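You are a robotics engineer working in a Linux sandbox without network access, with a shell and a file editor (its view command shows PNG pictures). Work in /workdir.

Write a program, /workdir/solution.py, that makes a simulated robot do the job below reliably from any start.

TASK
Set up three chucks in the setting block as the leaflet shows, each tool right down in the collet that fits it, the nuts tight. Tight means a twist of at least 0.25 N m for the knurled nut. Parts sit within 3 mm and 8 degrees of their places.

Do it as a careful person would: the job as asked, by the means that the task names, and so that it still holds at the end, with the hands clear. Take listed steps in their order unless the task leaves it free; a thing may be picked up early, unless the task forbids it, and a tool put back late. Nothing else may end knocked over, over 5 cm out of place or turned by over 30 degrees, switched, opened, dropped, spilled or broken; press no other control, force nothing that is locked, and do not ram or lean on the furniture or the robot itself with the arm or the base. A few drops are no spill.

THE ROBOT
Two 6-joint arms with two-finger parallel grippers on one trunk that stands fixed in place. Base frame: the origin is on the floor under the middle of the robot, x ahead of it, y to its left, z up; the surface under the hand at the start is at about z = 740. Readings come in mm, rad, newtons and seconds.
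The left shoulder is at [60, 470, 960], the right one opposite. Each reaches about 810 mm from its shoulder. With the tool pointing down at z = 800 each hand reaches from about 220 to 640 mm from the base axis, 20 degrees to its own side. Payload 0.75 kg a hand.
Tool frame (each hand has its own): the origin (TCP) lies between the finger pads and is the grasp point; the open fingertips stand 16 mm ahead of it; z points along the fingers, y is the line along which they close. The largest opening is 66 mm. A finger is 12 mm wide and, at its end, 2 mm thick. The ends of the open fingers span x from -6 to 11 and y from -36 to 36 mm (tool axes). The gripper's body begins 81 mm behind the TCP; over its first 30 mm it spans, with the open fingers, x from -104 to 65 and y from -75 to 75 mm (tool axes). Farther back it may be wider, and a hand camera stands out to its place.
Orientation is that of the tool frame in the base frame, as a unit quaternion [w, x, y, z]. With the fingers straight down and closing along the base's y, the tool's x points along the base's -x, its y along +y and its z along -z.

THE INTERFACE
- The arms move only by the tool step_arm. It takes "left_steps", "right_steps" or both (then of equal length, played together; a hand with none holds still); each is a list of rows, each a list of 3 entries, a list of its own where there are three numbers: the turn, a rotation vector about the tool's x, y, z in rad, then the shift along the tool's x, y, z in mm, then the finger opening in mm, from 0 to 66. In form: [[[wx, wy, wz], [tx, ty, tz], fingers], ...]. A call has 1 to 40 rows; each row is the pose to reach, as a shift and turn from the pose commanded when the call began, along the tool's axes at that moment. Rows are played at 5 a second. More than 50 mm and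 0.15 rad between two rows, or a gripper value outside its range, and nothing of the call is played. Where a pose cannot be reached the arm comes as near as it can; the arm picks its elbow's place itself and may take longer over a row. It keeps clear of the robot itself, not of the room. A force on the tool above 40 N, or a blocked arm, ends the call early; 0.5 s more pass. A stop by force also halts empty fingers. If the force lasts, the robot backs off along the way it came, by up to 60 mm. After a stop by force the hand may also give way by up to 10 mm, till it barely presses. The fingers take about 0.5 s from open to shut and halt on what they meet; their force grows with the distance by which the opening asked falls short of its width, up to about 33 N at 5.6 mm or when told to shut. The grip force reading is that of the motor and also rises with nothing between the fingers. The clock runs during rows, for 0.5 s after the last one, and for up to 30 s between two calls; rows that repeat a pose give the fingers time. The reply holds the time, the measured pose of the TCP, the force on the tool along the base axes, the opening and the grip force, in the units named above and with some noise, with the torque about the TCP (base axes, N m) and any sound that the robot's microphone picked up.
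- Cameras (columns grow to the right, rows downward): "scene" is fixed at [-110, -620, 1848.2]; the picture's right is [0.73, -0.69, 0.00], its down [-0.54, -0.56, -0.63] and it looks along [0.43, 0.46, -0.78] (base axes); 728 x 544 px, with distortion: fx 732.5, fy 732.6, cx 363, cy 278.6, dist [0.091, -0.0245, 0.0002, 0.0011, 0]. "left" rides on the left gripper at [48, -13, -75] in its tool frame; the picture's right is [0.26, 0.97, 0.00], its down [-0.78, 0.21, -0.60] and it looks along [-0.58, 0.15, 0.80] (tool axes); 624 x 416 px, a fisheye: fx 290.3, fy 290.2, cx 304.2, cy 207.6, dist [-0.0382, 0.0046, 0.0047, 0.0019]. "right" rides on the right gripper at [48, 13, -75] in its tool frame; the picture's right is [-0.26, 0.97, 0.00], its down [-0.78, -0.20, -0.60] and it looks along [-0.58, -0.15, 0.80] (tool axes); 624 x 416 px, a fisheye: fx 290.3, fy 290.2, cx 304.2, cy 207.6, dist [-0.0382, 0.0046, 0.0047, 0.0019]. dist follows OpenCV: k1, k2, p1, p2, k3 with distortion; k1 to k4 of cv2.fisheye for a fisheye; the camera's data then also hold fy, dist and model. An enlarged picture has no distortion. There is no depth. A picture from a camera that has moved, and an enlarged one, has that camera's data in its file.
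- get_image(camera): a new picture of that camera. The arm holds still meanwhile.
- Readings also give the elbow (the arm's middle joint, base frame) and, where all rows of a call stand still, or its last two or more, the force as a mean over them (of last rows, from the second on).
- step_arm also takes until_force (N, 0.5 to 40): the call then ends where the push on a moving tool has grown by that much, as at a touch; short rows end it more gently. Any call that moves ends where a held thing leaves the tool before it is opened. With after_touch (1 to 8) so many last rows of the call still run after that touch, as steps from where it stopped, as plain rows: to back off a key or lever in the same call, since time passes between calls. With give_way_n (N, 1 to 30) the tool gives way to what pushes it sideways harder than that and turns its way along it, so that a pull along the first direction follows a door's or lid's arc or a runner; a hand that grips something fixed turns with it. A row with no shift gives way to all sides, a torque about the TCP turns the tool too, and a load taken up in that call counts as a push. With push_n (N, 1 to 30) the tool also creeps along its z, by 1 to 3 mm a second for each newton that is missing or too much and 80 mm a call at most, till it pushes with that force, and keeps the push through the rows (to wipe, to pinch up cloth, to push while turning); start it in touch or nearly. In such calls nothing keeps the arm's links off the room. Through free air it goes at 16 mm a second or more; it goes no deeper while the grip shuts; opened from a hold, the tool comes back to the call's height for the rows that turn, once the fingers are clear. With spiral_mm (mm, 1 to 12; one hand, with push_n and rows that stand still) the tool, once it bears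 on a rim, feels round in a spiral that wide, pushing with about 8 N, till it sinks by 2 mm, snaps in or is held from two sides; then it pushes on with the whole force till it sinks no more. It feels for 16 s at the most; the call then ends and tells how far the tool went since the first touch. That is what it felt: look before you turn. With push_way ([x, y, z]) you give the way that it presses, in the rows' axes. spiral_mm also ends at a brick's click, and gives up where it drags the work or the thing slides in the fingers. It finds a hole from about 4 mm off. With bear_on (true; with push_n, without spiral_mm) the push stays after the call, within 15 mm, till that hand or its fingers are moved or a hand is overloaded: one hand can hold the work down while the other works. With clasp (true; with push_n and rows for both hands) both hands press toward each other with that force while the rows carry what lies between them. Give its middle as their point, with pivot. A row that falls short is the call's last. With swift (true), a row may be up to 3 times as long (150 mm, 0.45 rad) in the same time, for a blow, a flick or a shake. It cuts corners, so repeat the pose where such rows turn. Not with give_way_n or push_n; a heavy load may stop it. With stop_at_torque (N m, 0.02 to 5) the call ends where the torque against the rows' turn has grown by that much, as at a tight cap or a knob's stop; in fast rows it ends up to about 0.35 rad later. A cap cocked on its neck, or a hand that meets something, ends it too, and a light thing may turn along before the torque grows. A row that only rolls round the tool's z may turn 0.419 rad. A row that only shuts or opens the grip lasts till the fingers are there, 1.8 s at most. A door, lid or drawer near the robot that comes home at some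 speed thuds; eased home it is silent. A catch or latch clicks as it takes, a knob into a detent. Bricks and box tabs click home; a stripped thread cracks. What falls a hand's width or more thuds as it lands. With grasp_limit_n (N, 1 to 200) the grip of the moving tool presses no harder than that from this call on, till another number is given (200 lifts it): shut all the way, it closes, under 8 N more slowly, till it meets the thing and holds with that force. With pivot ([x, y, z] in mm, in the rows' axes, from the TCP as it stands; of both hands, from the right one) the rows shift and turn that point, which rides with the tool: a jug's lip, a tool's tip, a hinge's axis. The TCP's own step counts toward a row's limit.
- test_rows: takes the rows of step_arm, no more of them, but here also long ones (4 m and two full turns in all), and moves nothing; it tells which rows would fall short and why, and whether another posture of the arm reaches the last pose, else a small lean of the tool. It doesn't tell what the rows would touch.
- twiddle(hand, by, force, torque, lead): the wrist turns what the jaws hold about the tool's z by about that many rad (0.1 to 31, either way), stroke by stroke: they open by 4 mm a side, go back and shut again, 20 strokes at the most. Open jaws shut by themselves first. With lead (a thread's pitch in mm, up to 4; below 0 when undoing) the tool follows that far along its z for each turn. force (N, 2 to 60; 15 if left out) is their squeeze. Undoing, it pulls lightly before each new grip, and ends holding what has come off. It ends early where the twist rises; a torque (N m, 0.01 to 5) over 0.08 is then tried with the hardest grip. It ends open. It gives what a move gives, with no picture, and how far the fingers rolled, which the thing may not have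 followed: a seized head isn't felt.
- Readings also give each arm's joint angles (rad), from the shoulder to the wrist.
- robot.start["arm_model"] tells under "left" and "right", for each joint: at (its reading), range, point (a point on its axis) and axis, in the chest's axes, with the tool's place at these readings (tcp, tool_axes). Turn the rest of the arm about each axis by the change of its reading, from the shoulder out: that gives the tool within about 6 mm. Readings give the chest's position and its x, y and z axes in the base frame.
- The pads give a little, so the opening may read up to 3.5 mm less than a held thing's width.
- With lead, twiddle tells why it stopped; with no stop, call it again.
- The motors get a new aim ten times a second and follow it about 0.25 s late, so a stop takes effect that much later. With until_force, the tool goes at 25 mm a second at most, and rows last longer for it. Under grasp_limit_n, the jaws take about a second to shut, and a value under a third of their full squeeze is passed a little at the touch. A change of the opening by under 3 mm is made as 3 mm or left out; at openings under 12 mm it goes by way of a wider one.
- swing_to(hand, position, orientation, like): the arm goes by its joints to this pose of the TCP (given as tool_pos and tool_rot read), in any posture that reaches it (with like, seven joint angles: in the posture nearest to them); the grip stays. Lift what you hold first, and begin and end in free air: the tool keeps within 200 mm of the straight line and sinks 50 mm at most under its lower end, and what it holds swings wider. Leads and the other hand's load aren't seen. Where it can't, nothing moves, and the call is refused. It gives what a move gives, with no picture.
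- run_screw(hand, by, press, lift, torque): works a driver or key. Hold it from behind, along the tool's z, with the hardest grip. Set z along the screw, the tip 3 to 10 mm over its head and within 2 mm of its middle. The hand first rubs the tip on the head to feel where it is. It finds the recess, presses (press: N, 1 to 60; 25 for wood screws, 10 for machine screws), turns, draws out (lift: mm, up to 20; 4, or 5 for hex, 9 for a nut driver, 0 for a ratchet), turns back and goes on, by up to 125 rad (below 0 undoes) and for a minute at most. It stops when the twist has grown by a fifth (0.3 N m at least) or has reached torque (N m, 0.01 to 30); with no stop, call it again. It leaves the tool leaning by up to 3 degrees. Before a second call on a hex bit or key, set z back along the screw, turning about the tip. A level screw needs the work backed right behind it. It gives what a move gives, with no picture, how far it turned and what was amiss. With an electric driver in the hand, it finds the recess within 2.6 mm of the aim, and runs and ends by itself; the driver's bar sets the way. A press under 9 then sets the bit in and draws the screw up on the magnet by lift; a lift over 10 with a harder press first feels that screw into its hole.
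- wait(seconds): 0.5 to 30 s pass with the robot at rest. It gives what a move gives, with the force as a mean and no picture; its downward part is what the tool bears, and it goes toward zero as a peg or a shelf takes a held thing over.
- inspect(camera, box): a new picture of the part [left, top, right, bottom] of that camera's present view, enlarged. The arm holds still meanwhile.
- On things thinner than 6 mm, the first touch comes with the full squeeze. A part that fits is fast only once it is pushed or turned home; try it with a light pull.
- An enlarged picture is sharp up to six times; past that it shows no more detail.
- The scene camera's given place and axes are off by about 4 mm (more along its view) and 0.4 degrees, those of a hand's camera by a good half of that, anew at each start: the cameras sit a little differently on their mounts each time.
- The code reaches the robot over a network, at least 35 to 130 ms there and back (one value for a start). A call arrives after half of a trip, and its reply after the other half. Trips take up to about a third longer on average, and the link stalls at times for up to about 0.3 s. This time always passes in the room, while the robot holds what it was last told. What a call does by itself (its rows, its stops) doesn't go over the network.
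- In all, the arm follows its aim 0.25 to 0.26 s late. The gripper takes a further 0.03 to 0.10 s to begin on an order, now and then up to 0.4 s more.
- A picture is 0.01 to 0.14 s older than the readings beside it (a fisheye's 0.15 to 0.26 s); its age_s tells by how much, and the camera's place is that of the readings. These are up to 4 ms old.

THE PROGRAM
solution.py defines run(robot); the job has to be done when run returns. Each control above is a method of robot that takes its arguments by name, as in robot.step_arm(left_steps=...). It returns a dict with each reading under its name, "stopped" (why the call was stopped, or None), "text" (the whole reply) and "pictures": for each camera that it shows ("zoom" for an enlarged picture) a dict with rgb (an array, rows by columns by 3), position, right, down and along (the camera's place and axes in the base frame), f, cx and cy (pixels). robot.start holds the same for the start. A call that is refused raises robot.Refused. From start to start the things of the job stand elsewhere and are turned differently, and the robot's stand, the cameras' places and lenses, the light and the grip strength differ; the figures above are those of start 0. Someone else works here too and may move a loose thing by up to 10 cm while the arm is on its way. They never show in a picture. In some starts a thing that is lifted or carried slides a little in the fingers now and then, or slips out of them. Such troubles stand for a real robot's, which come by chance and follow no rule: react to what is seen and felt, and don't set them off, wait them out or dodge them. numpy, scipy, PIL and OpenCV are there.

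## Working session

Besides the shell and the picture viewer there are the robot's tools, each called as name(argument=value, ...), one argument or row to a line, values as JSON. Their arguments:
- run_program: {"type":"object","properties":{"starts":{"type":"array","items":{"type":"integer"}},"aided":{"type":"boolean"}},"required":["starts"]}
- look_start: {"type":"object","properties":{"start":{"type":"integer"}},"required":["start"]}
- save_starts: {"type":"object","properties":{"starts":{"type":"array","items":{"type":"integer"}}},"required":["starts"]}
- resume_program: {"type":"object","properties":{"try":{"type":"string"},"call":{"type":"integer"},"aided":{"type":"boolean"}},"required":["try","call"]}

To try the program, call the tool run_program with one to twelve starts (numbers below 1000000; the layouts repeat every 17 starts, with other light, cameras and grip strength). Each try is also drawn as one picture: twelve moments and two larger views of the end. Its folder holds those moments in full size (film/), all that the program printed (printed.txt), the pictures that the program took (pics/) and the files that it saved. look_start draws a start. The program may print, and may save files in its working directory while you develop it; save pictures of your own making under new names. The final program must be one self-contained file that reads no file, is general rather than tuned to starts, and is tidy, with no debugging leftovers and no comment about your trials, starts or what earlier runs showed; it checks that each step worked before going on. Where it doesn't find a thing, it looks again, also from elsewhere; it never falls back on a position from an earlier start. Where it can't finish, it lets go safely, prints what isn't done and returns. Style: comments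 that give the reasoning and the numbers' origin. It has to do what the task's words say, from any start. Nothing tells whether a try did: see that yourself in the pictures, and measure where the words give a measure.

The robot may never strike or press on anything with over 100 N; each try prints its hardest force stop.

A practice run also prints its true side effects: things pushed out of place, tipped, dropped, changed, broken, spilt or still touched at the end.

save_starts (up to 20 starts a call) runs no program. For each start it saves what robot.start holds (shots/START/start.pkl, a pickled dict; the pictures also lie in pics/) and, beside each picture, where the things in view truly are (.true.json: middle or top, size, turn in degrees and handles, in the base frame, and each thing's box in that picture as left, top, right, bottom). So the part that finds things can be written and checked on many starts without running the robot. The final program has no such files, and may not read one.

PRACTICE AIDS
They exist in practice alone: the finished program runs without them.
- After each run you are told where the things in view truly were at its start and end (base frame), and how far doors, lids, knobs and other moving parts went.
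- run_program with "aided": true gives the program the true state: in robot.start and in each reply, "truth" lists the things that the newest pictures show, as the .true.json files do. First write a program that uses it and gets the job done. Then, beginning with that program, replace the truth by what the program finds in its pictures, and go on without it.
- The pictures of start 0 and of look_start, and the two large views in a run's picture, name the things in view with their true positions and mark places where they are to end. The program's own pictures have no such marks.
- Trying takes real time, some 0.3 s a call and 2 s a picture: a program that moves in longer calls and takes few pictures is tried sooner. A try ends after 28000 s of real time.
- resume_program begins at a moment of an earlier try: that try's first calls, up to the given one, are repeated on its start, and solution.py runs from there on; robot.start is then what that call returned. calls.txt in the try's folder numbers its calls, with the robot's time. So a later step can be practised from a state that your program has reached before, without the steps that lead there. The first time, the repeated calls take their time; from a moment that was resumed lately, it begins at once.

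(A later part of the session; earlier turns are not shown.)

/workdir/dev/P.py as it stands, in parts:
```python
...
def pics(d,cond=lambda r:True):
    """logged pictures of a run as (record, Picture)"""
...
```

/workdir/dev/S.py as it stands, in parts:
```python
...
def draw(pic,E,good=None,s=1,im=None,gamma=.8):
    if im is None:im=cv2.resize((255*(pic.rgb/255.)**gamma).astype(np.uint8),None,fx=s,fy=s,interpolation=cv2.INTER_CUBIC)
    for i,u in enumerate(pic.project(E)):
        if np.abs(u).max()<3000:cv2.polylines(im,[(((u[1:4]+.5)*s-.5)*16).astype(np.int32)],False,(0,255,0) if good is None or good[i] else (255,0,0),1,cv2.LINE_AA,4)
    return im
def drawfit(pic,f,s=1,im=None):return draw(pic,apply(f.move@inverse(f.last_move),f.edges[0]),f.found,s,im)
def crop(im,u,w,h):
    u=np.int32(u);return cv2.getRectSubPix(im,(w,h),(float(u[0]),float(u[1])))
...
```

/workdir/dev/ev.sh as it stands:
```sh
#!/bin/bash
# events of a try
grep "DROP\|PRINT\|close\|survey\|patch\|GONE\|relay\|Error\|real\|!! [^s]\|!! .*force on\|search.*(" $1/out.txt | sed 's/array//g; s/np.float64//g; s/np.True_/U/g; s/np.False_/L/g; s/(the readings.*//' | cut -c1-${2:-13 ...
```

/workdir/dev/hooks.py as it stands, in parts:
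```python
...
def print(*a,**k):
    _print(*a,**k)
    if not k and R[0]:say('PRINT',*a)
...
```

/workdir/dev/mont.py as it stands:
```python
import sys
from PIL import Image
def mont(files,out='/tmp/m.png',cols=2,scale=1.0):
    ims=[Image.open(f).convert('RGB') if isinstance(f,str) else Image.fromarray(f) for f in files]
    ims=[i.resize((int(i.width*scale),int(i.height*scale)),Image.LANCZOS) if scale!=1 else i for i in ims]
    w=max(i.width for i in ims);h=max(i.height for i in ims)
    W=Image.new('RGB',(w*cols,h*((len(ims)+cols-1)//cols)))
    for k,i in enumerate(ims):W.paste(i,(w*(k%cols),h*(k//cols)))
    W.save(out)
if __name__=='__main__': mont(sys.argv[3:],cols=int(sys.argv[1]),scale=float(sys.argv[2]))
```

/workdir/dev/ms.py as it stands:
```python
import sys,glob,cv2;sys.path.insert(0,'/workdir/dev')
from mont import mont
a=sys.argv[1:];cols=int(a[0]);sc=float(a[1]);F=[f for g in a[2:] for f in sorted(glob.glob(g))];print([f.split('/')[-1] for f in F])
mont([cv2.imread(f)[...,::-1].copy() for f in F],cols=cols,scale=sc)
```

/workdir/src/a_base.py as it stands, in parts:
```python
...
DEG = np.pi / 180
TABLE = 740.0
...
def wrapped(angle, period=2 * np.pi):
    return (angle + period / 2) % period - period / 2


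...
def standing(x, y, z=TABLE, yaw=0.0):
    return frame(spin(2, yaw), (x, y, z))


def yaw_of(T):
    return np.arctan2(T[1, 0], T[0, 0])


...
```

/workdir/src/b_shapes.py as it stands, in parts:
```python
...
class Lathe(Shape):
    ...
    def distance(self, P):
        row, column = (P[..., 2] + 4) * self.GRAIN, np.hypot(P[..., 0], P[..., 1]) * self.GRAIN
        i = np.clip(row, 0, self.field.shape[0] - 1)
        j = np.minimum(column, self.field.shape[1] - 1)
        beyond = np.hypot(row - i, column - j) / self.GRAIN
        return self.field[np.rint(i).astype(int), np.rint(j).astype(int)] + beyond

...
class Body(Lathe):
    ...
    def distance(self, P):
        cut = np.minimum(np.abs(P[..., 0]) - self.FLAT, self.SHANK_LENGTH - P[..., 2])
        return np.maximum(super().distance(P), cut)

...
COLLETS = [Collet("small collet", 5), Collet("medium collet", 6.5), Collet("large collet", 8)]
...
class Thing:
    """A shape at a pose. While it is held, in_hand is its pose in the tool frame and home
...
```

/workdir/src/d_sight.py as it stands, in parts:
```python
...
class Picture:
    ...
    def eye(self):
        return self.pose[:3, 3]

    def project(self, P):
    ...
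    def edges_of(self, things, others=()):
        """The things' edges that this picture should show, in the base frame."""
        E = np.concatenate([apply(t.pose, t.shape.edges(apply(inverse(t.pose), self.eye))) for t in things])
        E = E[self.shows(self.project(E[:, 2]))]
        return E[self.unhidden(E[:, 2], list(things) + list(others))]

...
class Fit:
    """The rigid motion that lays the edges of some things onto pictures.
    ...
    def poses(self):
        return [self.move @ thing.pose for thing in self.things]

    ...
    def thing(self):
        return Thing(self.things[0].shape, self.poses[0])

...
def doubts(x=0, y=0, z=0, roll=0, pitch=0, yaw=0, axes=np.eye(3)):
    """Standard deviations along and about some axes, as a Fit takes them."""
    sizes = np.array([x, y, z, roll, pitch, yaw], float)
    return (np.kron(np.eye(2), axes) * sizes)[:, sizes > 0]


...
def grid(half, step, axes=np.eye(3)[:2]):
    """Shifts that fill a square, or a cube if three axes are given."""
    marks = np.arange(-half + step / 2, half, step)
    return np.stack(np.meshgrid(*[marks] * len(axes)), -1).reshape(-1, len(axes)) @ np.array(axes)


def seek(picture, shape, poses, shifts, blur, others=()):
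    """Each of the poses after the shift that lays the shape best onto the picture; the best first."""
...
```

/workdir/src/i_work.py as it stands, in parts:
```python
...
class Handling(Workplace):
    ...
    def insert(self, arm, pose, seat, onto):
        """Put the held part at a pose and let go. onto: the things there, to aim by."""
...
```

```bash
cd /workdir; for d in runs/039_start*; do echo == $d; dev/ev.sh $d 150; done; cat dev/P.py dev/S.py
```

```text
== runs/039_start49
[51 107] survey [('tool blo', 480.0, -367.0), ('chuck bl', 528.0, 32.0), ('edge fin', 481.0, -367.0), ('reamer', 426.0, -379.0), ('test bar', 535.0, -
[692 1168] PRINT All three chucks are set up and tight.
[692 1168] real 1662.6749925613403
== runs/039_start50
[52 134] close small collet [487.92 -10.71 761.05] 0 73 94
[55 138] survey [('tool blo', 620.0, -324.0), ('chuck bl', 568.0, 81.0), ('edge fin', 620.0, -323.0), ('reamer', 566.0, -323.0), ('test bar', 675.0, -
[105 211] PRINT T2: the chuck body has slid in the fingers
[142 258] relay 0.3251510008086749 [390.  90. 740.] -130.0 0.0
[345 492] PRINT T1: the edge finder has slid in the fingers
[795 1316] PRINT T3: the knurled nut slipped out of the fingers
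[806 1334] close knurled nut [ 486.02 -244.78  751.83] 0 37 43
[806 1334] survey [('knurled ', 486.0, -245.0)]
[900 1547] PRINT All three chucks are set up and tight.
[900 1547] real 2125.379280567169
== runs/039_start51
[50 128] close medium collet [329.73 115.78 760.3 ] 0 62 93
[53 132] survey [('tool blo', 499.0, -329.0), ('chuck bl', 480.0, 104.0), ('edge fin', 500.0, -330.0), ('reamer', 445.0, -322.0), ('test bar', 554.0, 
[61 144] relay 0.2552042683668143 [310. -30. 740.] 105.0 0.0
[694 1186] PRINT All three chucks are set up and tight.
[694 1186] real 1629.5739312171936
== runs/039_start52
[53 136] close large collet [480.84 -78.   760.17] 0 76 96
[56 140] survey [('tool blo', 506.0, -307.0), ('chuck bl', 574.0, 88.0), ('edge fin', 506.0, -307.0), ('reamer', 456.0, -284.0), ('test bar', 556.0, -
[64 153] relay 1.2370778438899697 [390. -10. 740.] -10.000000000000004 0.0
[133 248] relay 0.3081984045216505 [390. -10. 740.] -114.99999999999997 0.0
[418 583] PRINT T2: the reamer is not home
[433 610] patch [ 427. -127.  765.] 0.61200655
[435 621] close reamer [ 397.11 -141.24  744.35] 87 33 53
[435 621] survey [('reamer', 397.0, -141.0, 'lying')]
[435 621] PRINT T2: no hand can take the reamer
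[440 626] patch [ 379. -109.  765.] 0.6195472
[442 638] close reamer [ 397.34 -142.11  743.47] 88 33 52
[442 638] survey [('reamer', 397.0, -142.0, 'lying')]
[442 638] PRINT T2: no hand can take the reamer
[447 643] patch [ 377. -109.  765.] 0.61047024
[449 654] close reamer [ 396.37 -136.66  749.38] 87 16 53
[451 659] close reamer [ 395.68 -143.11  742.56] 87 7 13
[451 659] patch [ 429. -129.  765.] 0.41923022
[453 668] close reamer [ 397.55 -138.24  753.45] 88 24 45
[455 673] close reamer [407.03 -61.56 817.08] 98 17 55
[455 673] patch [399. -67. 765.] 0.26920724
[458 684] close reamer [ 395.88 -140.7   744.78] 83 37 46
[460 689] close reamer [403.43 -66.23 819.78] 82 37 64
[460 689] patch [ 457. -289.  765.] 0.26920724
[460 689] patch [ 511. -393.  765.] 0.26920724
[460 689] patch [ 457. -367.  765.] 0.15945463
[463 714] close reamer [ 396.52 -144.48  745.31] 90 45 64
[463 714] survey [('reamer', 397.0, -144.0, 'lying')]
[463 714] PRINT T2: no hand can take the reamer
[469 721] patch [ 377. -109.  765.] 0.61289155
[471 732] close reamer [ 395.64 -141.07  744.19] 87 22 48
[473 736] close reamer [401.2  -48.39 832.26] 87 20 64
[473 736] patch [ 429. -129.  765.] 0.421221
[475 746] close reamer [ 396.25 -137.95  753.75] 88 22 51
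[477 750] close reamer [405.24 -63.28 817.5 ] 97 17 53
[477 750] patch [399. -65. 765.] 0.26858214
[480 763] close reamer [ 395.24 -140.3   749.08] 78 33 44
[482 768] close reamer [405.54 -65.1  818.85] 82 36 66
[482 768] patch [ 457. -287.  765.] 0.26858214
[482 768] patch [ 511. -393.  765.] 0.26858214
[482 768] patch [ 457. -367.  765.] 0.15957825
[485 795] close reamer [ 396.46 -144.33  745.78] 88 44 64
[485 795] survey [('reamer', 396.0, -144.0, 'lying')]
[485 795] PRINT T2: no hand can take the reamer
[491 802] patch [ 377. -109.  765.] 0.61124456
[493 812] close reamer [ 394.84 -140.68  743.84] 88 21 47
[495 817] close reamer [402.11 -46.81 831.27] 88 21 64
[495 817] patch [ 429. -129.  765.] 0.42179012
[497 826] close reamer [ 397.43 -138.06  753.39] 87 15 51
[499 831] close reamer [404.82 -63.   817.45] 97 18 55
[499 831] patch [399. -67. 765.] 0.27300566
[502 842] close reamer [ 396.2  -140.85  745.78] 83 36 53
[504 847] close reamer [404.51 -64.12 819.46] 82 34 65
[504 847] patch [ 457. -289.  765.] 0.27300566
[504 847] patch [ 511. -393.  765.] 0.27300566
[504 847] patch [ 457. -367.  765.] 0.15944299
[507 873] close reamer [ 396.53 -144.2   745.84] 88 46 64
[507 873] survey [('reamer', 397.0, -144.0, 'lying')]
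[507 873] PRINT T2: no hand can take the reamer
[513 880] patch [ 377. -109.  765.] 0.610449
[515 890] close reamer [ 396.86 -137.03  750.39] 87 15 47
[517 895] close reamer [400.74 -48.11 831.74] 87 23 64
[517 895] patch [ 429. -129.  765.] 0.42446437
[519 904] close reamer [ 396.47 -138.05  753.77] 88 20 51
[521 908] close reamer [405.18 -63.06 818.01] 97 16 55
[521 908] patch [399. -67. 765.] 0.27101848
[524 919] close reamer [ 396.4  -140.97  745.42] 78 33 44
[526 924] close reamer [400.23 -64.12 818.18] 79 32 64
[526 924] patch [ 457. -287.  765.] 0.27101848
[526 924] patch [ 511. -393.  765.] 0.27101848
[526 924] patch [ 457. -367.  765.] 0.15957914
[529 951] close reamer [ 396.31 -144.44  745.85] 88 44 64
[529 951] survey [('reamer', 396.0, -144.0, 'lying')]
[529 951] PRINT T2: no hand can take the reamer
[535 958] patch [ 377. -109.  765.] 0.6133344
[537 969] close reamer [ 396.56 -141.35  746.06] 87 17 47
[539 973] close reamer [401.18 -48.28 831.83] 87 22 62
[539 973] patch [ 429. -129.  765.] 0.4213494
[541 983] close reamer [ 397.05 -138.12  753.68] 87 27 52
[543 988] close reamer [404.74 -62.57 817.48] 97 17 53
[543 988] patch [399. -67. 765.] 0.26909506
[546 999] close reamer [ 396.13 -141.91  743.92] 82 36 44
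[548 1004] close reamer [404.54 -64.24 819.49] 82 35 64
[548 1004] patch [ 457. -289.  765.] 0.26909506
[548 1004] patch [ 511. -393.  765.] 0.26909506
[548 1004] patch [ 457. -367.  765.] 0.15944389
[551 1031] close reamer [ 396.66 -144.49  745.68] 89 44 64
[551 1031] survey [('reamer', 397.0, -144.0, 'lying')]
[551 1031] PRINT T2: no hand can take the reamer
[557 1037] patch [ 377. -109.  765.] 0.6107401
[559 1048] close reamer [ 395.78 -139.93  748.79] 87 16 48
[561 1053] close reamer [ 395.61 -142.92  742.71] 87 6 11
[561 1053] patch [ 429. -129.  765.] 0.4234972
[563 1062] close reamer [ 396.49 -138.32  753.35] 88 23 44
[565 1067] close reamer [404.69 -59.83 819.49] 92 17 53
[565 1067] patch [ 457. -289.  765.] 0.27066308
[565 1067] patch [395. -69. 765.] 0.27066308
[568 1084] close reamer [ 394.84 -140.27  747.36] 78 32 45
[570 1089] close reamer [ 394.01 -142.    745.15] 88 19 44
[570 1089] patch [ 511. -393.  765.] 0.27066308
[570 1089] patch [ 457. -367.  765.] 0.15944389
[573 1109] close reamer [ 396.79 -144.38  745.91] 89 48 64
[573 1109] survey [('reamer', 397.0, -144.0, 'lying')]
[573 1109] PRINT T2: no hand can take the reamer
[579 1115] patch [ 377. -109.  765.] 0.61497796
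[581 1126] close reamer [ 396.65 -136.86  750.51] 87 17 45
[583 1131] close reamer [401.71 -46.86 831.1 ] 87 21 64
[583 1131] patch [ 429. -129.  765.] 0.419365
[585 1141] close reamer [ 396.41 -136.14  751.4 ] 97 17 47
[587 1145] close reamer [405.28 -63.14 817.78] 97 17 55
[587 1145] patch [399. -67. 765.] 0.26903948
[590 1156] close reamer [ 395.91 -140.86  745.31] 78 37 44
[592 1161] close reamer [404.11 -63.99 819.55] 82 39 65
[592 1161] patch [ 457. -287.  765.] 0.26903948
[592 1161] patch [ 511. -393.  765.] 0.26903948
[592 1161] patch [ 457. -367.  765.] 0.15957828
[595 1187] close reamer [ 396.89 -144.51  745.7 ] 88 46 64
[595 1187] survey [('reamer', 397.0, -145.0, 'lying')]
[595 1187] PRINT T2: no hand can take the reamer
[601 1194] patch [ 377. -109.  765.] 0.6134326
[603 1204] close reamer [ 396.66 -140.69  746.01] 87 22 58
[605 1209] close reamer [400.74 -49.56 830.76] 88 15 53
[605 1209] patch [ 429. -129.  765.] 0.42472634
[607 1219] close reamer [ 397.56 -137.02  752.04] 97 13 45
[609 1223] close reamer [405.92 -63.38 817.78] 98 19 55
[609 1223] patch [399. -67. 765.] 0.2658702
[612 1234] close reamer [ 395.72 -140.82  745.05] 78 36 46
[614 1239] close reamer [403.88 -63.87 819.63] 82 34 65
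[614 1239] patch [ 457. -287.  765.] 0.2658702
[614 1239] patch [ 511. -393.  765.] 0.2658702
[614 1239] patch [ 457. -367.  765.] 0.159579
[617 1267] close reamer [ 396.6  -144.31  745.86] 88 45 64
[617 1267] survey [('reamer', 397.0, -144.0, 'lying')]
[617 1267] PRINT T2: no hand can take the reamer
[623 1273] patch [ 377. -109.  765.] 0.61575174
[625 1284] close reamer [ 395.71 -140.93  748.08] 88 21 48
[627 1289] close reamer [399.66 -50.85 831.45] 89 15 53
[627 1289] patch [ 429. -129.  765.] 0.4203266
[629 1299] close reamer [ 397.01 -142.15  744.67] 87 29 55
[631 1304] close reamer [ 398.29 -142.27  745.55] 88 48 56
[631 1304] survey [('reamer', 398.0, -142.0, 'lying')]
[631 1304] PRINT T2: no hand can take the reamer
[636 1310] patch [ 377. -109.  765.] 0.61221933
[638 1321] close reamer [ 397.81 -137.32  750.12] 88 19 55
[640 1326] close reamer [401.05 -48.22 832.1 ] 87 20 64
[640 1326] patch [ 429. -129.  765.] 0.4249888
[642 1336] close reamer [ 394.19 -135.87  751.53] 98 19 45
[644 1341] close reamer [404.95 -63.28 817.47] 98 18 55
[644 1341] patch [399. -67. 765.] 0.269234
[647 1352] close reamer [ 395.41 -140.59  745.15] 77 34 44
[649 1358] close reamer [398.6  -64.97 819.35] 78 33 65
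[649 1358] patch [ 457. -287.  765.] 0.269234
[649 1358] patch [ 511. -393.  765.] 0.269234
[649 1358] patch [ 457. -367.  765.] 0.15957828
[652 1385] close reamer [ 396.49 -144.46  746.17] 89 39 64
[652 1385] survey [('reamer', 396.0, -144.0, 'lying')]
[652 1385] PRINT T2: no hand can take the reamer
[658 1392] patch [ 377. -109.  765.] 0.61423093
[660 1403] close reamer [ 395.06 -140.9   748.97] 88 19 48
[662 1408] close reamer [401.03 -48.27 832.25] 87 21 64
[662 1408] patch [ 429. -129.  765.] 0.42081693
[664 1417] close reamer [ 397.23 -136.73  752.26] 97 16 47
[666 1422] close reamer [404.5  -62.91 817.32] 97 19 53
[666 1422] patch [399. -65. 765.] 0.27109677
[669 1433] close reamer [ 396.52 -141.12  742.57] 78 37 54
[671 1438] close reamer [404.82 -67.53 819.59] 82 38 65
[671 1438] patch [ 457. -287.  765.] 0.27109677
[671 1438] patch [ 511. -393.  765.] 0.27109677
[671 1438] patch [ 457. -367.  765.] 0.15957177
[674 1467] close reamer [ 396.79 -144.36  745.77] 88 46 64
[674 1467] survey [('reamer', 397.0, -144.0, 'lying')]
[674 1467] PRINT T2: no hand can take the reamer
[680 1474] patch [ 377. -109.  765.] 0.6147911
[682 1485] close reamer [ 392.54 -144.35  745.16] 87 16 46
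[684 1489] close reamer [400.89 -49.92 829.9 ] 87 17 53
[684 1489] patch [ 429. -129.  765.] 0.4217078
[686 1499] close reamer [ 397.52 -138.65  753.85] 88 22 44
[688 1503] close reamer [402.06 -66.32 818.73] 97 21 55
[688 1503] patch [399. -67. 765.] 0.2690158
[691 1515] close reamer [ 395.7  -140.74  745.1 ] 78 34 44
[693 1520] close reamer [404.03 -64.22 819.45] 82 34 65
[693 1520] patch [ 457. -289.  765.] 0.2690158
[693 1520] patch [ 511. -393.  765.] 0.2690158
[693 1520] patch [ 457. -367.  765.] 0.15943564
[696 1548] close reamer [ 396.57 -144.39  745.89] 89 44 64
[696 1548] survey [('reamer', 397.0, -144.0, 'lying')]
[696 1548] PRINT T2: no hand can take the reamer
[702 1554] patch [ 377. -109.  765.] 0.6096036
[704 1566] close reamer [ 396.94 -136.9   750.04] 87 20 55
[706 1570] close reamer [399.31 -51.95 830.73] 88 17 53
[706 1570] patch [ 429. -129.  765.] 0.4217799
[708 1580] close reamer [ 397.56 -138.36  753.03] 87 25 51
[710 1584] close reamer [407.1  -60.49 818.12] 97 16 55
[710 1584] patch [399. -65. 765.] 0.26676893
[713 1596] close reamer [ 395.02 -140.2   749.14] 78 35 44
[715 1601] close reamer [404.96 -64.09 819.45] 83 35 65
[715 1601] patch [ 457. -287.  765.] 0.26676893
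[715 1601] patch [ 511. -393.  765.] 0.26676893
[715 1601] patch [ 457. -367.  765.] 0.15957105
[718 1630] close reamer [ 396.08 -145.02  745.58] 89 39 53
[718 1630] survey [('reamer', 396.0, -145.0, 'lying')]
[718 1630] PRINT T2: no hand can take the reamer
[724 1637] patch [ 377. -109.  765.] 0.61315745
[726 1650] close reamer [ 395.5  -140.78  748.56] 87 20 56
[728 1654] close reamer [401.33 -48.17 832.17] 87 20 62
[728 1654] patch [ 429. -129.  765.] 0.42288107
[730 1664] close reamer [ 393.41 -135.93  751.44] 97 12 40
[732 1669] close reamer [405.54 -63.16 817.7 ] 98 18 55
[732 1669] patch [399. -67. 765.] 0.26870033
[735 1681] close reamer [ 394.19 -140.15  746.98] 77 33 44
[737 1686] close reamer [400.96 -62.33 816.75] 78 33 64
[737 1686] patch [ 457. -287.  765.] 0.26870033
[737 1686] patch [ 511. -393.  765.] 0.26870033
[737 1686] patch [ 457. -367.  765.] 0.15957946
[740 1718] close reamer [ 396.63 -144.78  745.53] 89 42 53
[740 1718] survey [('reamer', 397.0, -145.0, 'lying')]
[740 1718] PRINT T2: no hand can take the reamer
[746 1724] patch [ 377. -109.  765.] 0.6118636
[748 1734] close reamer [ 394.99 -140.76  749.3 ] 87 19 48
[750 1739] close reamer [401.89 -45.97 831.87] 87 20 64
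[750 1739] patch [ 429. -129.  765.] 0.42604563
[752 1749] close reamer [ 397.33 -137.47  754.  ] 87 17 50
[754 1754] close reamer [406.85 -61.22 817.31] 98 20 55
[754 1754] patch [399. -67. 765.] 0.269051
[757 1765] close reamer [ 395.72 -140.68  744.91] 78 34 44
[759 1770] close reamer [404.58 -64.28 819.37] 82 39 65
[759 1770] patch [ 457. -287.  765.] 0.269051
[759 1770] patch [ 511. -393.  765.] 0.269051
[759 1770] patch [ 457. -367.  765.] 0.15957162
[762 1797] close reamer [ 396.54 -144.27  746.02] 89 45 64
[762 1797] survey [('reamer', 397.0, -144.0, 'lying')]
[762 1797] PRINT T2: no hand can take the reamer
[768 1804] patch [ 377. -109.  765.] 0.6169281
[770 1815] close reamer [ 396.75 -137.02  750.14] 87 21 54
[772 1820] close reamer [399.98 -50.88 831.73] 88 15 53
[772 1820] patch [ 429. -129.  765.] 0.4244347
[774 1831] close reamer [ 396.6  -138.03  753.53] 88 18 50
[776 1835] close reamer [406.13 -63.44 818.44] 97 17 53
[776 1835] patch [399. -67. 765.] 0.2689741
[779 1847] close reamer [ 394.6  -140.42  747.18] 78 34 44
[781 1852] close reamer [399.61 -66.23 818.88] 79 33 64
[781 1852] patch [ 457. -289.  765.] 0.2689741
[781 1852] patch [ 511. -393.  765.] 0.2689741
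[781 1852] patch [ 457. -367.  765.] 0.15944724
[784 1882] close reamer [ 396.44 -144.61  745.32] 89 43 64
[784 1882] survey [('reamer', 396.0, -145.0, 'lying')]
[784 1882] PRINT T2: no hand can take the reamer
[790 1888] patch [ 377. -109.  765.] 0.61625206
[792 1899] close reamer [ 396.99 -137.76  749.48] 87 17 56
[794 1904] close reamer [400.98 -48.29 831.95] 87 18 64
[794 1904] patch [ 429. -129.  765.] 0.42447597
[796 1914] close reamer [ 396.31 -142.93  748.09] 87 28 56
[798 1919] close reamer [ 395.88 -143.83  746.63] 88 53 55
[798 1919] survey [('reamer', 396.0, -144.0, 'lying')]
[798 1919] PRINT T2: no hand can take the reamer
[803 1925] patch [ 377. -109.  765.] 0.61101836
[805 1935] close reamer [ 395.36 -140.26  748.79] 87 17 48
[807 1939] close reamer [403.47 -47.46 830.06] 88 18 64
[807 1939] patch [ 429. -129.  765.] 0.42223254
[809 1949] close reamer [ 396.73 -135.63  751.31] 98 15 46
[811 1954] close reamer [407.86 -61.7  817.6 ] 98 19 62
[811 1954] patch [399. -67. 765.] 0.27118436
[814 1965] close reamer [ 395.51 -140.84  745.06] 83 32 44
[816 1970] close reamer [403.19 -66.26 819.91] 82 32 65
[816 1970] patch [ 457. -289.  765.] 0.27118436
[816 1970] patch [ 511. -393.  765.] 0.27118436
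[816 1970] patch [ 457. -367.  765.] 0.15944348
[819 1997] close reamer [ 396.42 -144.33  745.77] 88 45 64
[819 1997] survey [('reamer', 396.0, -144.0, 'lying')]
[819 1997] PRINT T2: no hand can take the reamer
[825 2003] patch [ 377. -109.  765.] 0.6124192
[827 2013] close reamer [ 395.49 -140.56  748.34] 87 25 57
[829 2017] close reamer [401.21 -48.32 832.19] 87 23 64
[829 2017] patch [ 429. -129.  765.] 0.42045057
[831 2027] close reamer [ 397.17 -134.9   751.43] 98 19 47
[833 2032] close reamer [407.77 -61.71 817.16] 98 16 55
[833 2032] patch [399. -67. 765.] 0.27094716
[836 2043] close reamer [ 395.67 -140.97  745.  ] 78 33 43
[838 2048] close reamer [ 396.55 -139.7   743.05] 88 22 36
[838 2048] survey [('reamer', 397.0, -140.0, 'lying')]
[838 2048] PRINT T2: no hand can take the reamer
[843 2054] patch [ 377. -109.  765.] 0.6146059
[845 2064] close reamer [ 396.94 -136.82  750.12] 87 18 53
[847 2068] close reamer [402.56 -47.45 830.99] 87 20 64
[847 2068] patch [ 429. -129.  765.] 0.4217655
[849 2078] close reamer [ 395.52 -136.35  752.42] 92 17 46
[851 2082] close reamer [404.88 -62.83 817.75] 97 16 53
[851 2082] patch [399. -67. 765.] 0.2692624
[854 2093] close reamer [ 395.94 -140.74  744.89] 83 35 44
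[856 2098] close reamer [ 396.43 -144.35  747.18] 88 21 36
[856 2098] patch [ 457. -287.  765.] 0.2692624
[856 2098] patch [ 511. -393.  765.] 0.2692624
[856 2098] patch [ 457. -367.  765.] 0.1595825
[859 2125] close reamer [ 396.72 -143.91  746.  ] 89 46 64
[859 2125] survey [('reamer', 397.0, -144.0, 'lying')]
[859 2125] PRINT T2: no hand can take the reamer
[865 2132] patch [ 377. -109.  765.] 0.61357903
[867 2142] close reamer [ 396.59 -138.57  748.69] 87 17 55
[869 2147] close reamer [399.84 -50.79 831.54] 88 14 53
[869 2147] patch [ 429. -129.  765.] 0.42198578
[871 2157] close reamer [ 396.58 -136.43  751.48] 97 18 49
[873 2161] close reamer [406.1  -61.24 817.05] 98 16 53
[873 2161] patch [399. -67. 765.] 0.27290994
[876 2172] close reamer [ 395.04 -140.59  744.77] 82 33 43
[878 2177] close reamer [400.41 -61.84 816.66] 78 35 63
[878 2177] patch [ 457. -287.  765.] 0.27290994
[878 2177] patch [ 511. -393.  765.] 0.27290994
[878 2177] patch [ 457. -367.  765.] 0.15957911
[881 2204] close reamer [ 396.63 -144.76  745.46] 89 45 64
[881 2204] survey [('reamer', 397.0, -145.0, 'lying')]
[881 2204] PRINT T2: no hand can take the reamer
[887 2211] patch [ 377. -109.  765.] 0.6123895
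[889 2222] close reamer [ 395.89 -141.11  746.22] 87 26 56
[891 2226] close reamer [400.59 -49.67 830.66] 88 15 53
[891 2226] patch [ 429. -129.  765.] 0.42003933
[893 2236] close reamer [ 396.79 -135.46  751.34] 102 17 49
[895 2240] close reamer [407.7  -61.74 817.42] 98 18 55
[895 2240] patch [399. -67. 765.] 0.26450187
[898 2252] close reamer [ 395.05 -140.21  747.14] 77 35 44
[900 2256] close reamer [401.38 -62.55 816.96] 79 38 65
[900 2256] patch [ 457. -287.  765.] 0.26450187
[900 2256] patch [ 511. -393.  765.] 0.26450187
[900 2256] patch [ 457. -367.  765.] 0.15957175
[903 2284] close reamer [ 396.58 -144.2   745.58] 89 44 64
[903 2284] survey [('reamer', 397.0, -144.0, 'lying')]
[903 2284] PRINT T2: no hand can take the reamer
[904 2286] PRINT Giving up: too much has gone wrong
[905 2290] PRINT Not done - T1: knurled nut, tightening; T2: reamer, knurled nut, tightening; T3: test bar, knurled nut, tightening
[905 2290] real 2812.178656578064
== runs/039_start53
[53 127] survey [('tool blo', 543.0, -203.0), ('chuck bl', 525.0, 179.0), ('edge fin', 543.0, -202.0), ('reamer', 492.0, -222.0), ('test bar', 594.0, 
[141 252] relay 0.29575826454942417 [390.  70. 740.] -5.000000000000009 0.0
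[221 357] GONE large collet [436.72   3.67 760.  ] 0.016068036
[228 369] close large collet [385.63 -12.74 759.01] 0 67 97
[228 369] survey [('large co', 386.0, -13.0)]
[403 591] PRINT T2: the reamer is not home
[418 618] patch [503. -61. 765.] 0.46677113
[420 630] close reamer [498.45 -65.48 794.41] 0 51 63
[422 636] close reamer [499.45 -65.17 795.16] 0 60 69
[422 636] survey [('reamer', 499.0, -65.0)]
[874 1460] PRINT All three chucks are set up and tight.
[874 1460] real 1970.5381116867065
== runs/039_start54
[51 129] close chuck body [419.27  44.52 771.97] 0 85 112
[55 135] survey [('tool blo', 502.0, -170.0), ('chuck bl', 521.0, 229.0), ('edge fin', 502.0, -170.0), ('reamer', 455.0, -198.0), ('test bar', 549.0, 
[267 402] PRINT T1: the edge finder has slid in the fingers
[294 445] PRINT T1: the edge finder is not where it was
[300 453] patch [ 503. -151.  765.] 0.45025927
[302 467] close edge finder [ 497.27 -157.01  779.19] 84 63 77
[302 467] survey [('edge fin', 497.0, -157.0, 'lying')]
[373 577] PRINT T2: the reamer is not home
[377 583] PRINT T2: the reamer is not where it was
[392 608] patch [443. -53. 765.] 0.6330891
[394 619] close reamer [438.67 -29.68 747.59] 87 60 84
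[394 619] survey [('reamer', 439.0, -30.0, 'lying')]
[746 1237] PRINT T3: the knurled nut is not seen in the fingers
[865 1487] PRINT All three chucks are set up and tight.
[865 1487] real 1982.189103603363
== runs/039_start55
[52 128] survey [('tool blo', 456.0, -224.0), ('chuck bl', 481.0, 187.0), ('edge fin', 456.0, -224.0), ('reamer', 409.0, -250.0), ('test bar', 504.0, 
[697 1247] PRINT All three chucks are set up and tight.
[697 1247] real 1699.8855183124542
== runs/039_start56
[51 100] survey [('tool blo', 496.0, -423.0), ('chuck bl', 483.0, -29.0), ('edge fin', 497.0, -423.0), ('reamer', 443.0, -412.0), ('test bar', 550.0, 
[230 314] PRINT T3: the chuck body does not go in
[398 524] PRINT T1: the edge finder has slid in the fingers
[737 1136] PRINT T3: the knurled nut slipped out of the fingers
[748 1150] close knurled nut [ 328.46 -406.58  752.21] 0 43 44
[748 1150] survey [('knurled ', 328.0, -407.0)]
[844 1353] PRINT All three chucks are set up and tight.
[844 1353] real 1816.7023565769196
from S import *
def pics(d,cond=lambda r:True):
    """logged pictures of a run as (record, Picture)"""
    P=[r for r in pickle.load(open(d+'/log.pkl','rb'))['pics']];F={}
    for f in glob.glob(d+'/pics/*.json'):
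        if 'true' in f:continue
        c=json.load(open(f));F.setdefault((round(c['cx'],1),round(c['cy'],1)),[]).append(f)
    for r in P:
        if not cond(r):continue
        for f in F.get(r['key'][:2],[]):
            rgb=cv2.imread(f.replace('.json','.png'))[...,::-1].copy()
            if int(rgb[::16,::16].sum())==r['key'][2]:
                c=json.load(open(f));c['rgb']=rgb;hand=r['cam']!='scene'
                th=[Thing(SHAPES[n],T) for n,T,h in r['things'] if n in SHAPES];r['held']=([t for t,x in zip(th,r['things']) if x[2]]+[None])[0];r['T']=th;r['file']=f
                yield r,Picture(c,r['pose'],[Thing(Gripper(r['gap']),r['tool'])] if hand else [],1.1 if hand and c.get('model')!='fisheye' else .7);break
import sys,glob,json,pickle,time
sys.path.insert(0,'/workdir/dev')
exec(compile(''.join(open(f).read() for f in sorted(glob.glob('/workdir/src/*.py')))+open('/workdir/dev/hooks.py').read(),'src','exec'))
from mont import mont
def loadpic(path,pose=None):
    c=json.load(open(path.replace('.png','.json')));c['rgb']=cv2.imread(path)[...,::-1].copy()
    return Picture(c,stated_camera(c) if pose is None else pose)
def draw(pic,E,good=None,s=1,im=None,gamma=.8):
    if im is None:im=cv2.resize((255*(pic.rgb/255.)**gamma).astype(np.uint8),None,fx=s,fy=s,interpolation=cv2.INTER_CUBIC)
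    for i,u in enumerate(pic.project(E)):
        if np.abs(u).max()<3000:cv2.polylines(im,[(((u[1:4]+.5)*s-.5)*16).astype(np.int32)],False,(0,255,0) if good is None or good[i] else (255,0,0),1,cv2.LINE_AA,4)
    return im
def drawfit(pic,f,s=1,im=None):return draw(pic,apply(f.move@inverse(f.last_move),f.edges[0]),f.found,s,im)
def crop(im,u,w,h):
    u=np.int32(u);return cv2.getRectSubPix(im,(w,h),(float(u[0]),float(u[1])))
def loadcp(f):return restore(open(f,'rb').read())
def truths(s):
    T={}
    for f in glob.glob('/workdir/shots/%d/pics/*.true.json'%(s%17)):
        for t in json.load(open(f))['things']:T[(t['name'],tuple(t['centre']))]=t
    return list(T.values())
SHAPES={s.name:s for s in [BODY,NUT,BLOCK,TOOL_BLOCK,CHUCK_BLOCK]+COLLETS+TOOLS}
```

```bash
cd /workdir; ls runs/038_start48 | grep -v "^s[0-9]" | head -20; ls runs/038_start48/pics | tail -5; grep -h "close" runs/038_start48/out.txt | head -20 | cut -c1-110
```

```text
calls.txt
film
film.png
log.pkl
out.txt
pics
printed.txt
solution.py
816_zoom.png
819_zoom.json
819_zoom.png
821_zoom.json
821_zoom.png
[51 142] close medium collet [337.33  37.21 759.7 ] 0 57 92
[54 152] close medium collet [281.69 -32.86 758.92] 0 56 93
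[57 161] close large collet [395.92   9.3  760.34] 0 75 99
[118 271] close chuck body [ 584.45 -118.16  772.49] 0 83 113
[121 284] close medium collet [337.16  37.32 759.7 ] 0 58 91
[124 293] close medium collet [281.87 -32.79 758.96] 0 54 92
[126 298] close large collet [279.17 -35.18 761.15] 0 73 96
[196 409] close knurled nut [318.51 -99.51 752.68] 0 38 44
[199 421] close medium collet [336.99  37.63 759.78] 0 57 91
[202 430] close large collet [281.85 -32.74 758.35] 0 56 95
[204 434] close large collet [279.29 -35.13 761.11] 0 74 96
[207 447] close chuck body [ 350.61 -128.86  759.41] 89 79 116
[320 622] close large collet [281.72 -33.06 759.03] 0 54 94
[322 626] close large collet [279.4  -35.   760.75] 0 74 96
[325 636] close large collet [390.28   7.19 760.21] 0 75 99
[327 641] close small collet [649.46 287.73 760.69] 0 32 93
[329 644] close large collet [662.24 284.8  760.6 ] 0 34 95
[332 651] close large collet [456.84  32.92 759.74] 161 41 73
[334 656] close medium collet [460.4   44.23 745.73] 48 23 47
[337 668] close medium collet [289.91 -52.31 818.85] 47 21 91
```

```bash
cd /workdir; python3 dev/ms.py 3 0.9 runs/038_start48/s051_close.jpg runs/038_start48/s124_close.jpg runs/038_start48/s126_close.jpg runs/038_start48/s332_close.jpg runs/038_start48/s334_close.jpg runs/038_start48/s207_close.jpg
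```

```text
['s051_close.jpg', 's124_close.jpg', 's126_close.jpg', 's332_close.jpg', 's334_close.jpg', 's207_close.jpg']
```

View /tmp/m.png

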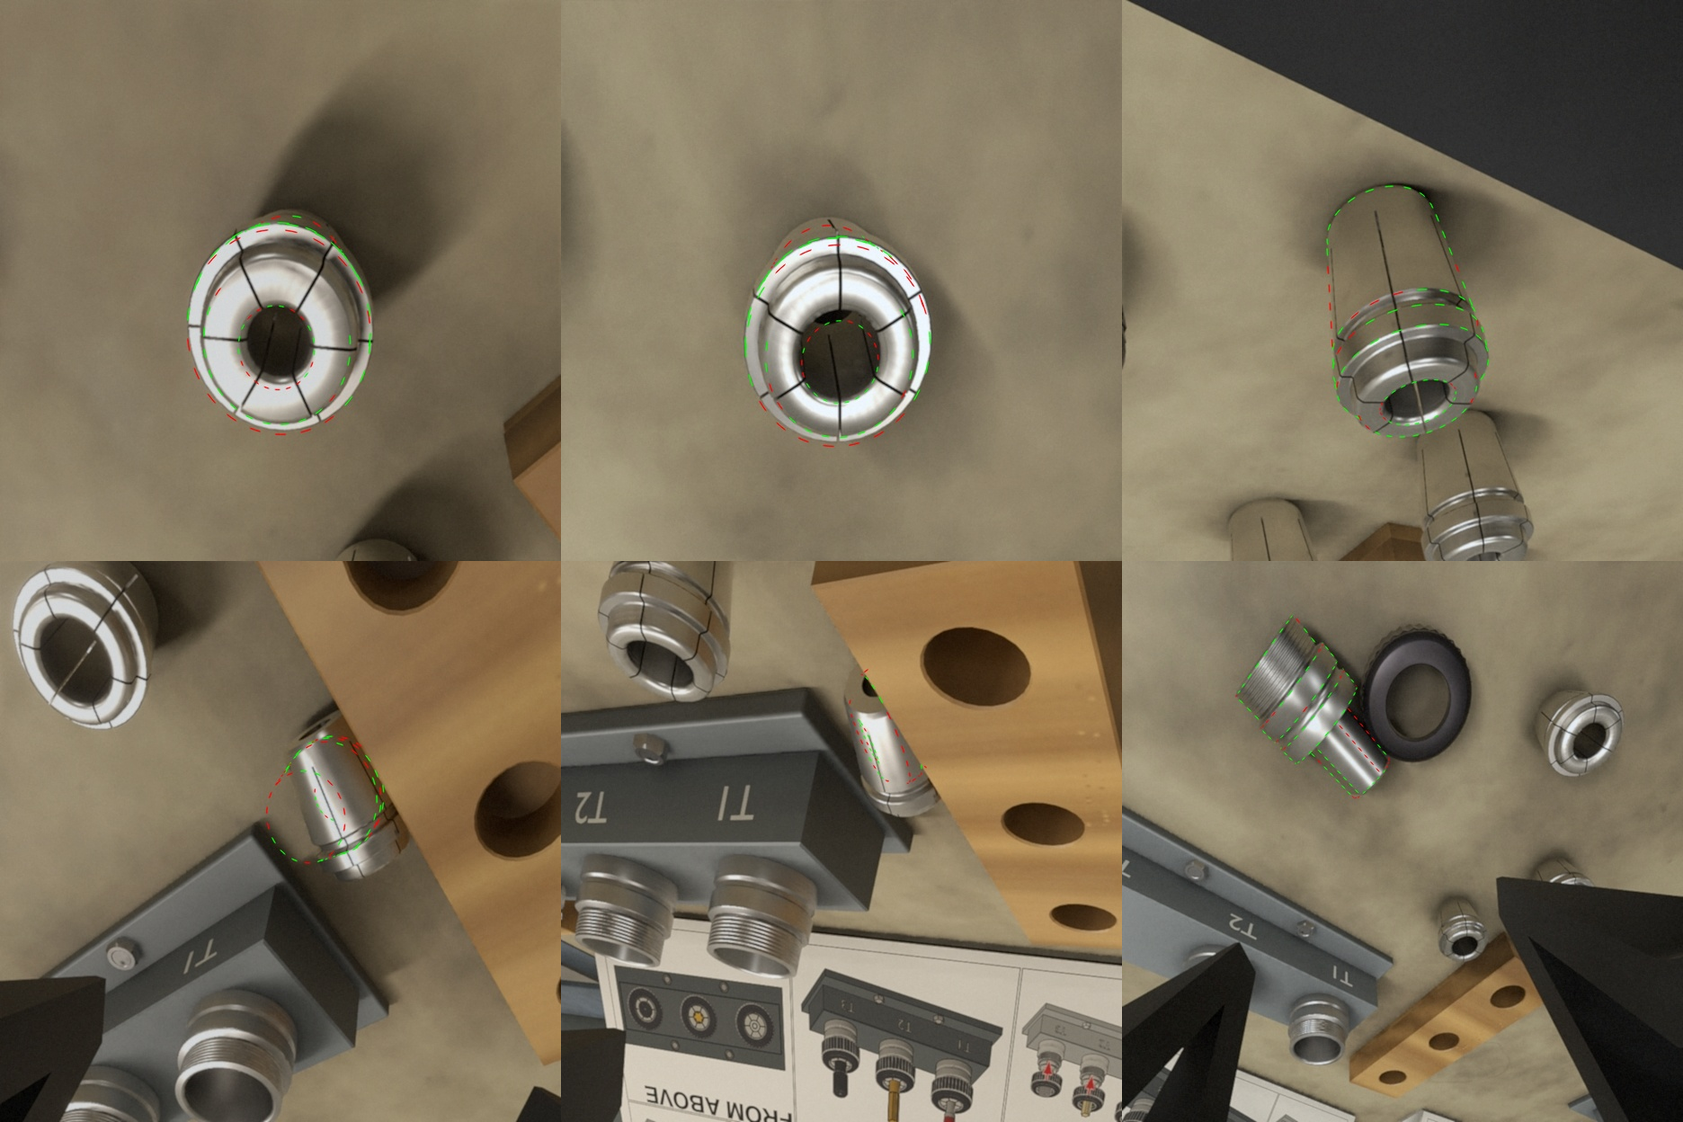

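```bash
cd /workdir/dev; cat > /tmp/t1.py <<'E'
import sys;sys.path.insert(0,'/workdir/dev')
from tfall import *
RP=list(pics('/workdir/runs/038_start48',lambda r:r['n'] in (332,334) and r['cam']!='scene'));ps=[p for r,p in RP];things=RP[0][0]['T']
for t in things:print(t.shape.name,t.middle,round(yaw_of(t.pose)/DEG))
for shape in COLLETS[:2]:
  fits=[]
  for yaw in range(0,360,15):
    for x in range(440,480,6):
      for y in range(25,65,6):
        pose=standing(x,y,TABLE,yaw*DEG)@shape.lying
        if abs(wrapped(yaw*DEG-20*DEG))>50*DEG:continue
        fits.append(Fit(ps,[Thing(shape,pose)],doubts(2,2,2,.05,.05,.05),(3,2,1.5,1,.6,.5),things))
  fits.sort(key=lambda f:-f.merit)
  for f in fits[:4]:print(f.thing.middle,f.poses[0][:3,2],f.good,f.seen,[round(t.distance(f.thing.points).min(),1) for t in things if t.distance(f.thing.points).min()<5])
f=fits[0]
cv2.imwrite('/tmp/m.png',np.hstack([draw(p,p.edges_of([f.thing]+[t for t in things if isinstance(t.shape,Slab)],things)) for p in ps])[...,::-1])
E
python3 /tmp/t1.py
```

```text
setting block [ 501.18 -109.26  760.  ] 0
edge finder [ 528.32 -298.48  790.  ] 103
reamer [ 474.76 -310.46  794.  ] 103
test bar [ 582.06 -286.56  788.  ] 103
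knurled nut [ 286.28 -339.39  752.  ] 0
knurled nut [ 287.75 -226.01  752.  ] 0
chuck body [500.88 -34.26 782.  ] 0
chuck body [ 501.18 -109.26  782.  ] 0
knurled nut [318.51 -99.51 752.  ] 0
chuck body [ 501.48 -184.26  782.  ] -180
tool block [ 528.02 -298.15  757.  ] 103
chuck block [484.5   83.17 755.  ] 90
large collet [279.4 -35.  760. ] 0
large collet [390.28   7.19 760.  ] 0
[464.55  43.43 753.67] [ 0.99 -0.    0.16] 37 80 [np.float64(-6.2)]
[458.12  48.44 755.25] [ 0.99 -0.    0.16] 35 75 [np.float64(-11.2)]
[458.11  43.15 755.12] [ 0.95 -0.26  0.17] 36 87 [np.float64(-6.2)]
[464.6   32.04 754.32] [0.7  0.7  0.17] 38 102 [np.float64(0.5)]
[464.55  43.43 753.67] [ 0.99 -0.    0.16] 37 80 [np.float64(-6.2)]
[458.12  48.44 755.25] [ 0.99 -0.    0.16] 35 75 [np.float64(-11.2)]
[458.11  43.15 755.12] [ 0.95 -0.26  0.17] 36 87 [np.float64(-6.2)]
[464.    38.45 753.89] [ 0.95 -0.27  0.17] 37 99 [np.float64(-1.8)]
```

View /tmp/m.png

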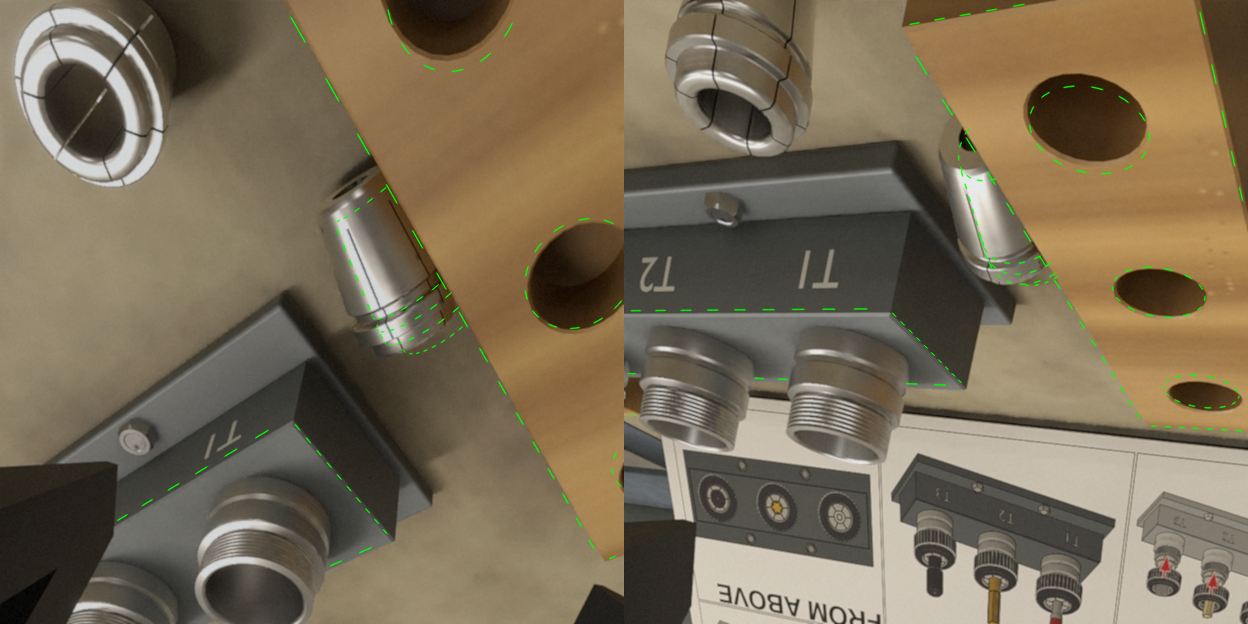

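```bash
cd /workdir/dev; cat > /tmp/t1.py <<'E'
import sys;sys.path.insert(0,'/workdir/dev')
from tfall import *
RP=list(pics('/workdir/runs/038_start48',lambda r:r['n'] in (332,334) and r['cam']!='scene'));ps=[p for r,p in RP];things=RP[0][0]['T']
shape=COLLETS[0]
ims=[]
for rings in (0,1):
  if rings:shape.rings=shape.rings+[(shape.bore,0)]
  for p in ps:
    poses=[standing(460,38,TABLE,yaw*DEG)@shape.lying for yaw in range(-24,25,4)]
    F=seek(p,shape,poses,grid(12,1,np.eye(3)[:2]),1.0)
    fits=[Fit([p],[Thing(shape,pose)],doubts(2,2,1,.03,.03,.03),(2,1.5,1,.6,.5),things) for pose in F]
    for f in fits[:3]:print(f.thing.middle,f.poses[0][:3,2],f.good,f.seen)
    f=max(fits,key=lambda f:f.merit);print('best',f.thing.middle,f.poses[0][:3,2],f.good,f.seen)
    ims.append(crop(drawfit(p,f,2),p.project(f.thing.middle)*2,500,500))
cv2.imwrite('/tmp/m.png',np.hstack(ims)[...,::-1])
E
python3 /tmp/t1.py
```

```text
[461.15  34.94 754.45] [ 0.98 -0.13  0.16] 29 71
[460.52  33.54 754.45] [ 0.97 -0.21  0.16] 32 70
[460.52  35.35 754.59] [ 0.98 -0.08  0.16] 21 63
best [461.88  43.92 754.51] [ 0.99 -0.01  0.17] 26 43
[459.59  41.79 754.48] [ 0.99 -0.    0.16] 15 37
[458.98  39.96 754.41] [ 0.98 -0.07  0.16] 18 39
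[460.14  38.23 754.29] [ 0.98 -0.13  0.15] 26 42
best [460.14  38.23 754.29] [ 0.98 -0.13  0.15] 26 42
[460.66  34.94 754.52] [ 0.98 -0.12  0.15] 36 84
[460.26  33.62 754.63] [ 0.97 -0.21  0.15] 37 83
[461.87  43.92 754.53] [ 0.99 -0.01  0.17] 31 56
best [461.87  43.92 754.53] [ 0.99 -0.01  0.17] 31 56
[459.41  41.86 754.5 ] [0.99 0.   0.17] 17 40
[459.07  39.91 754.42] [ 0.98 -0.07  0.16] 19 43
[459.29  38.86 754.59] [ 0.98 -0.13  0.17] 25 44
best [459.29  38.86 754.59] [ 0.98 -0.13  0.17] 25 44
```

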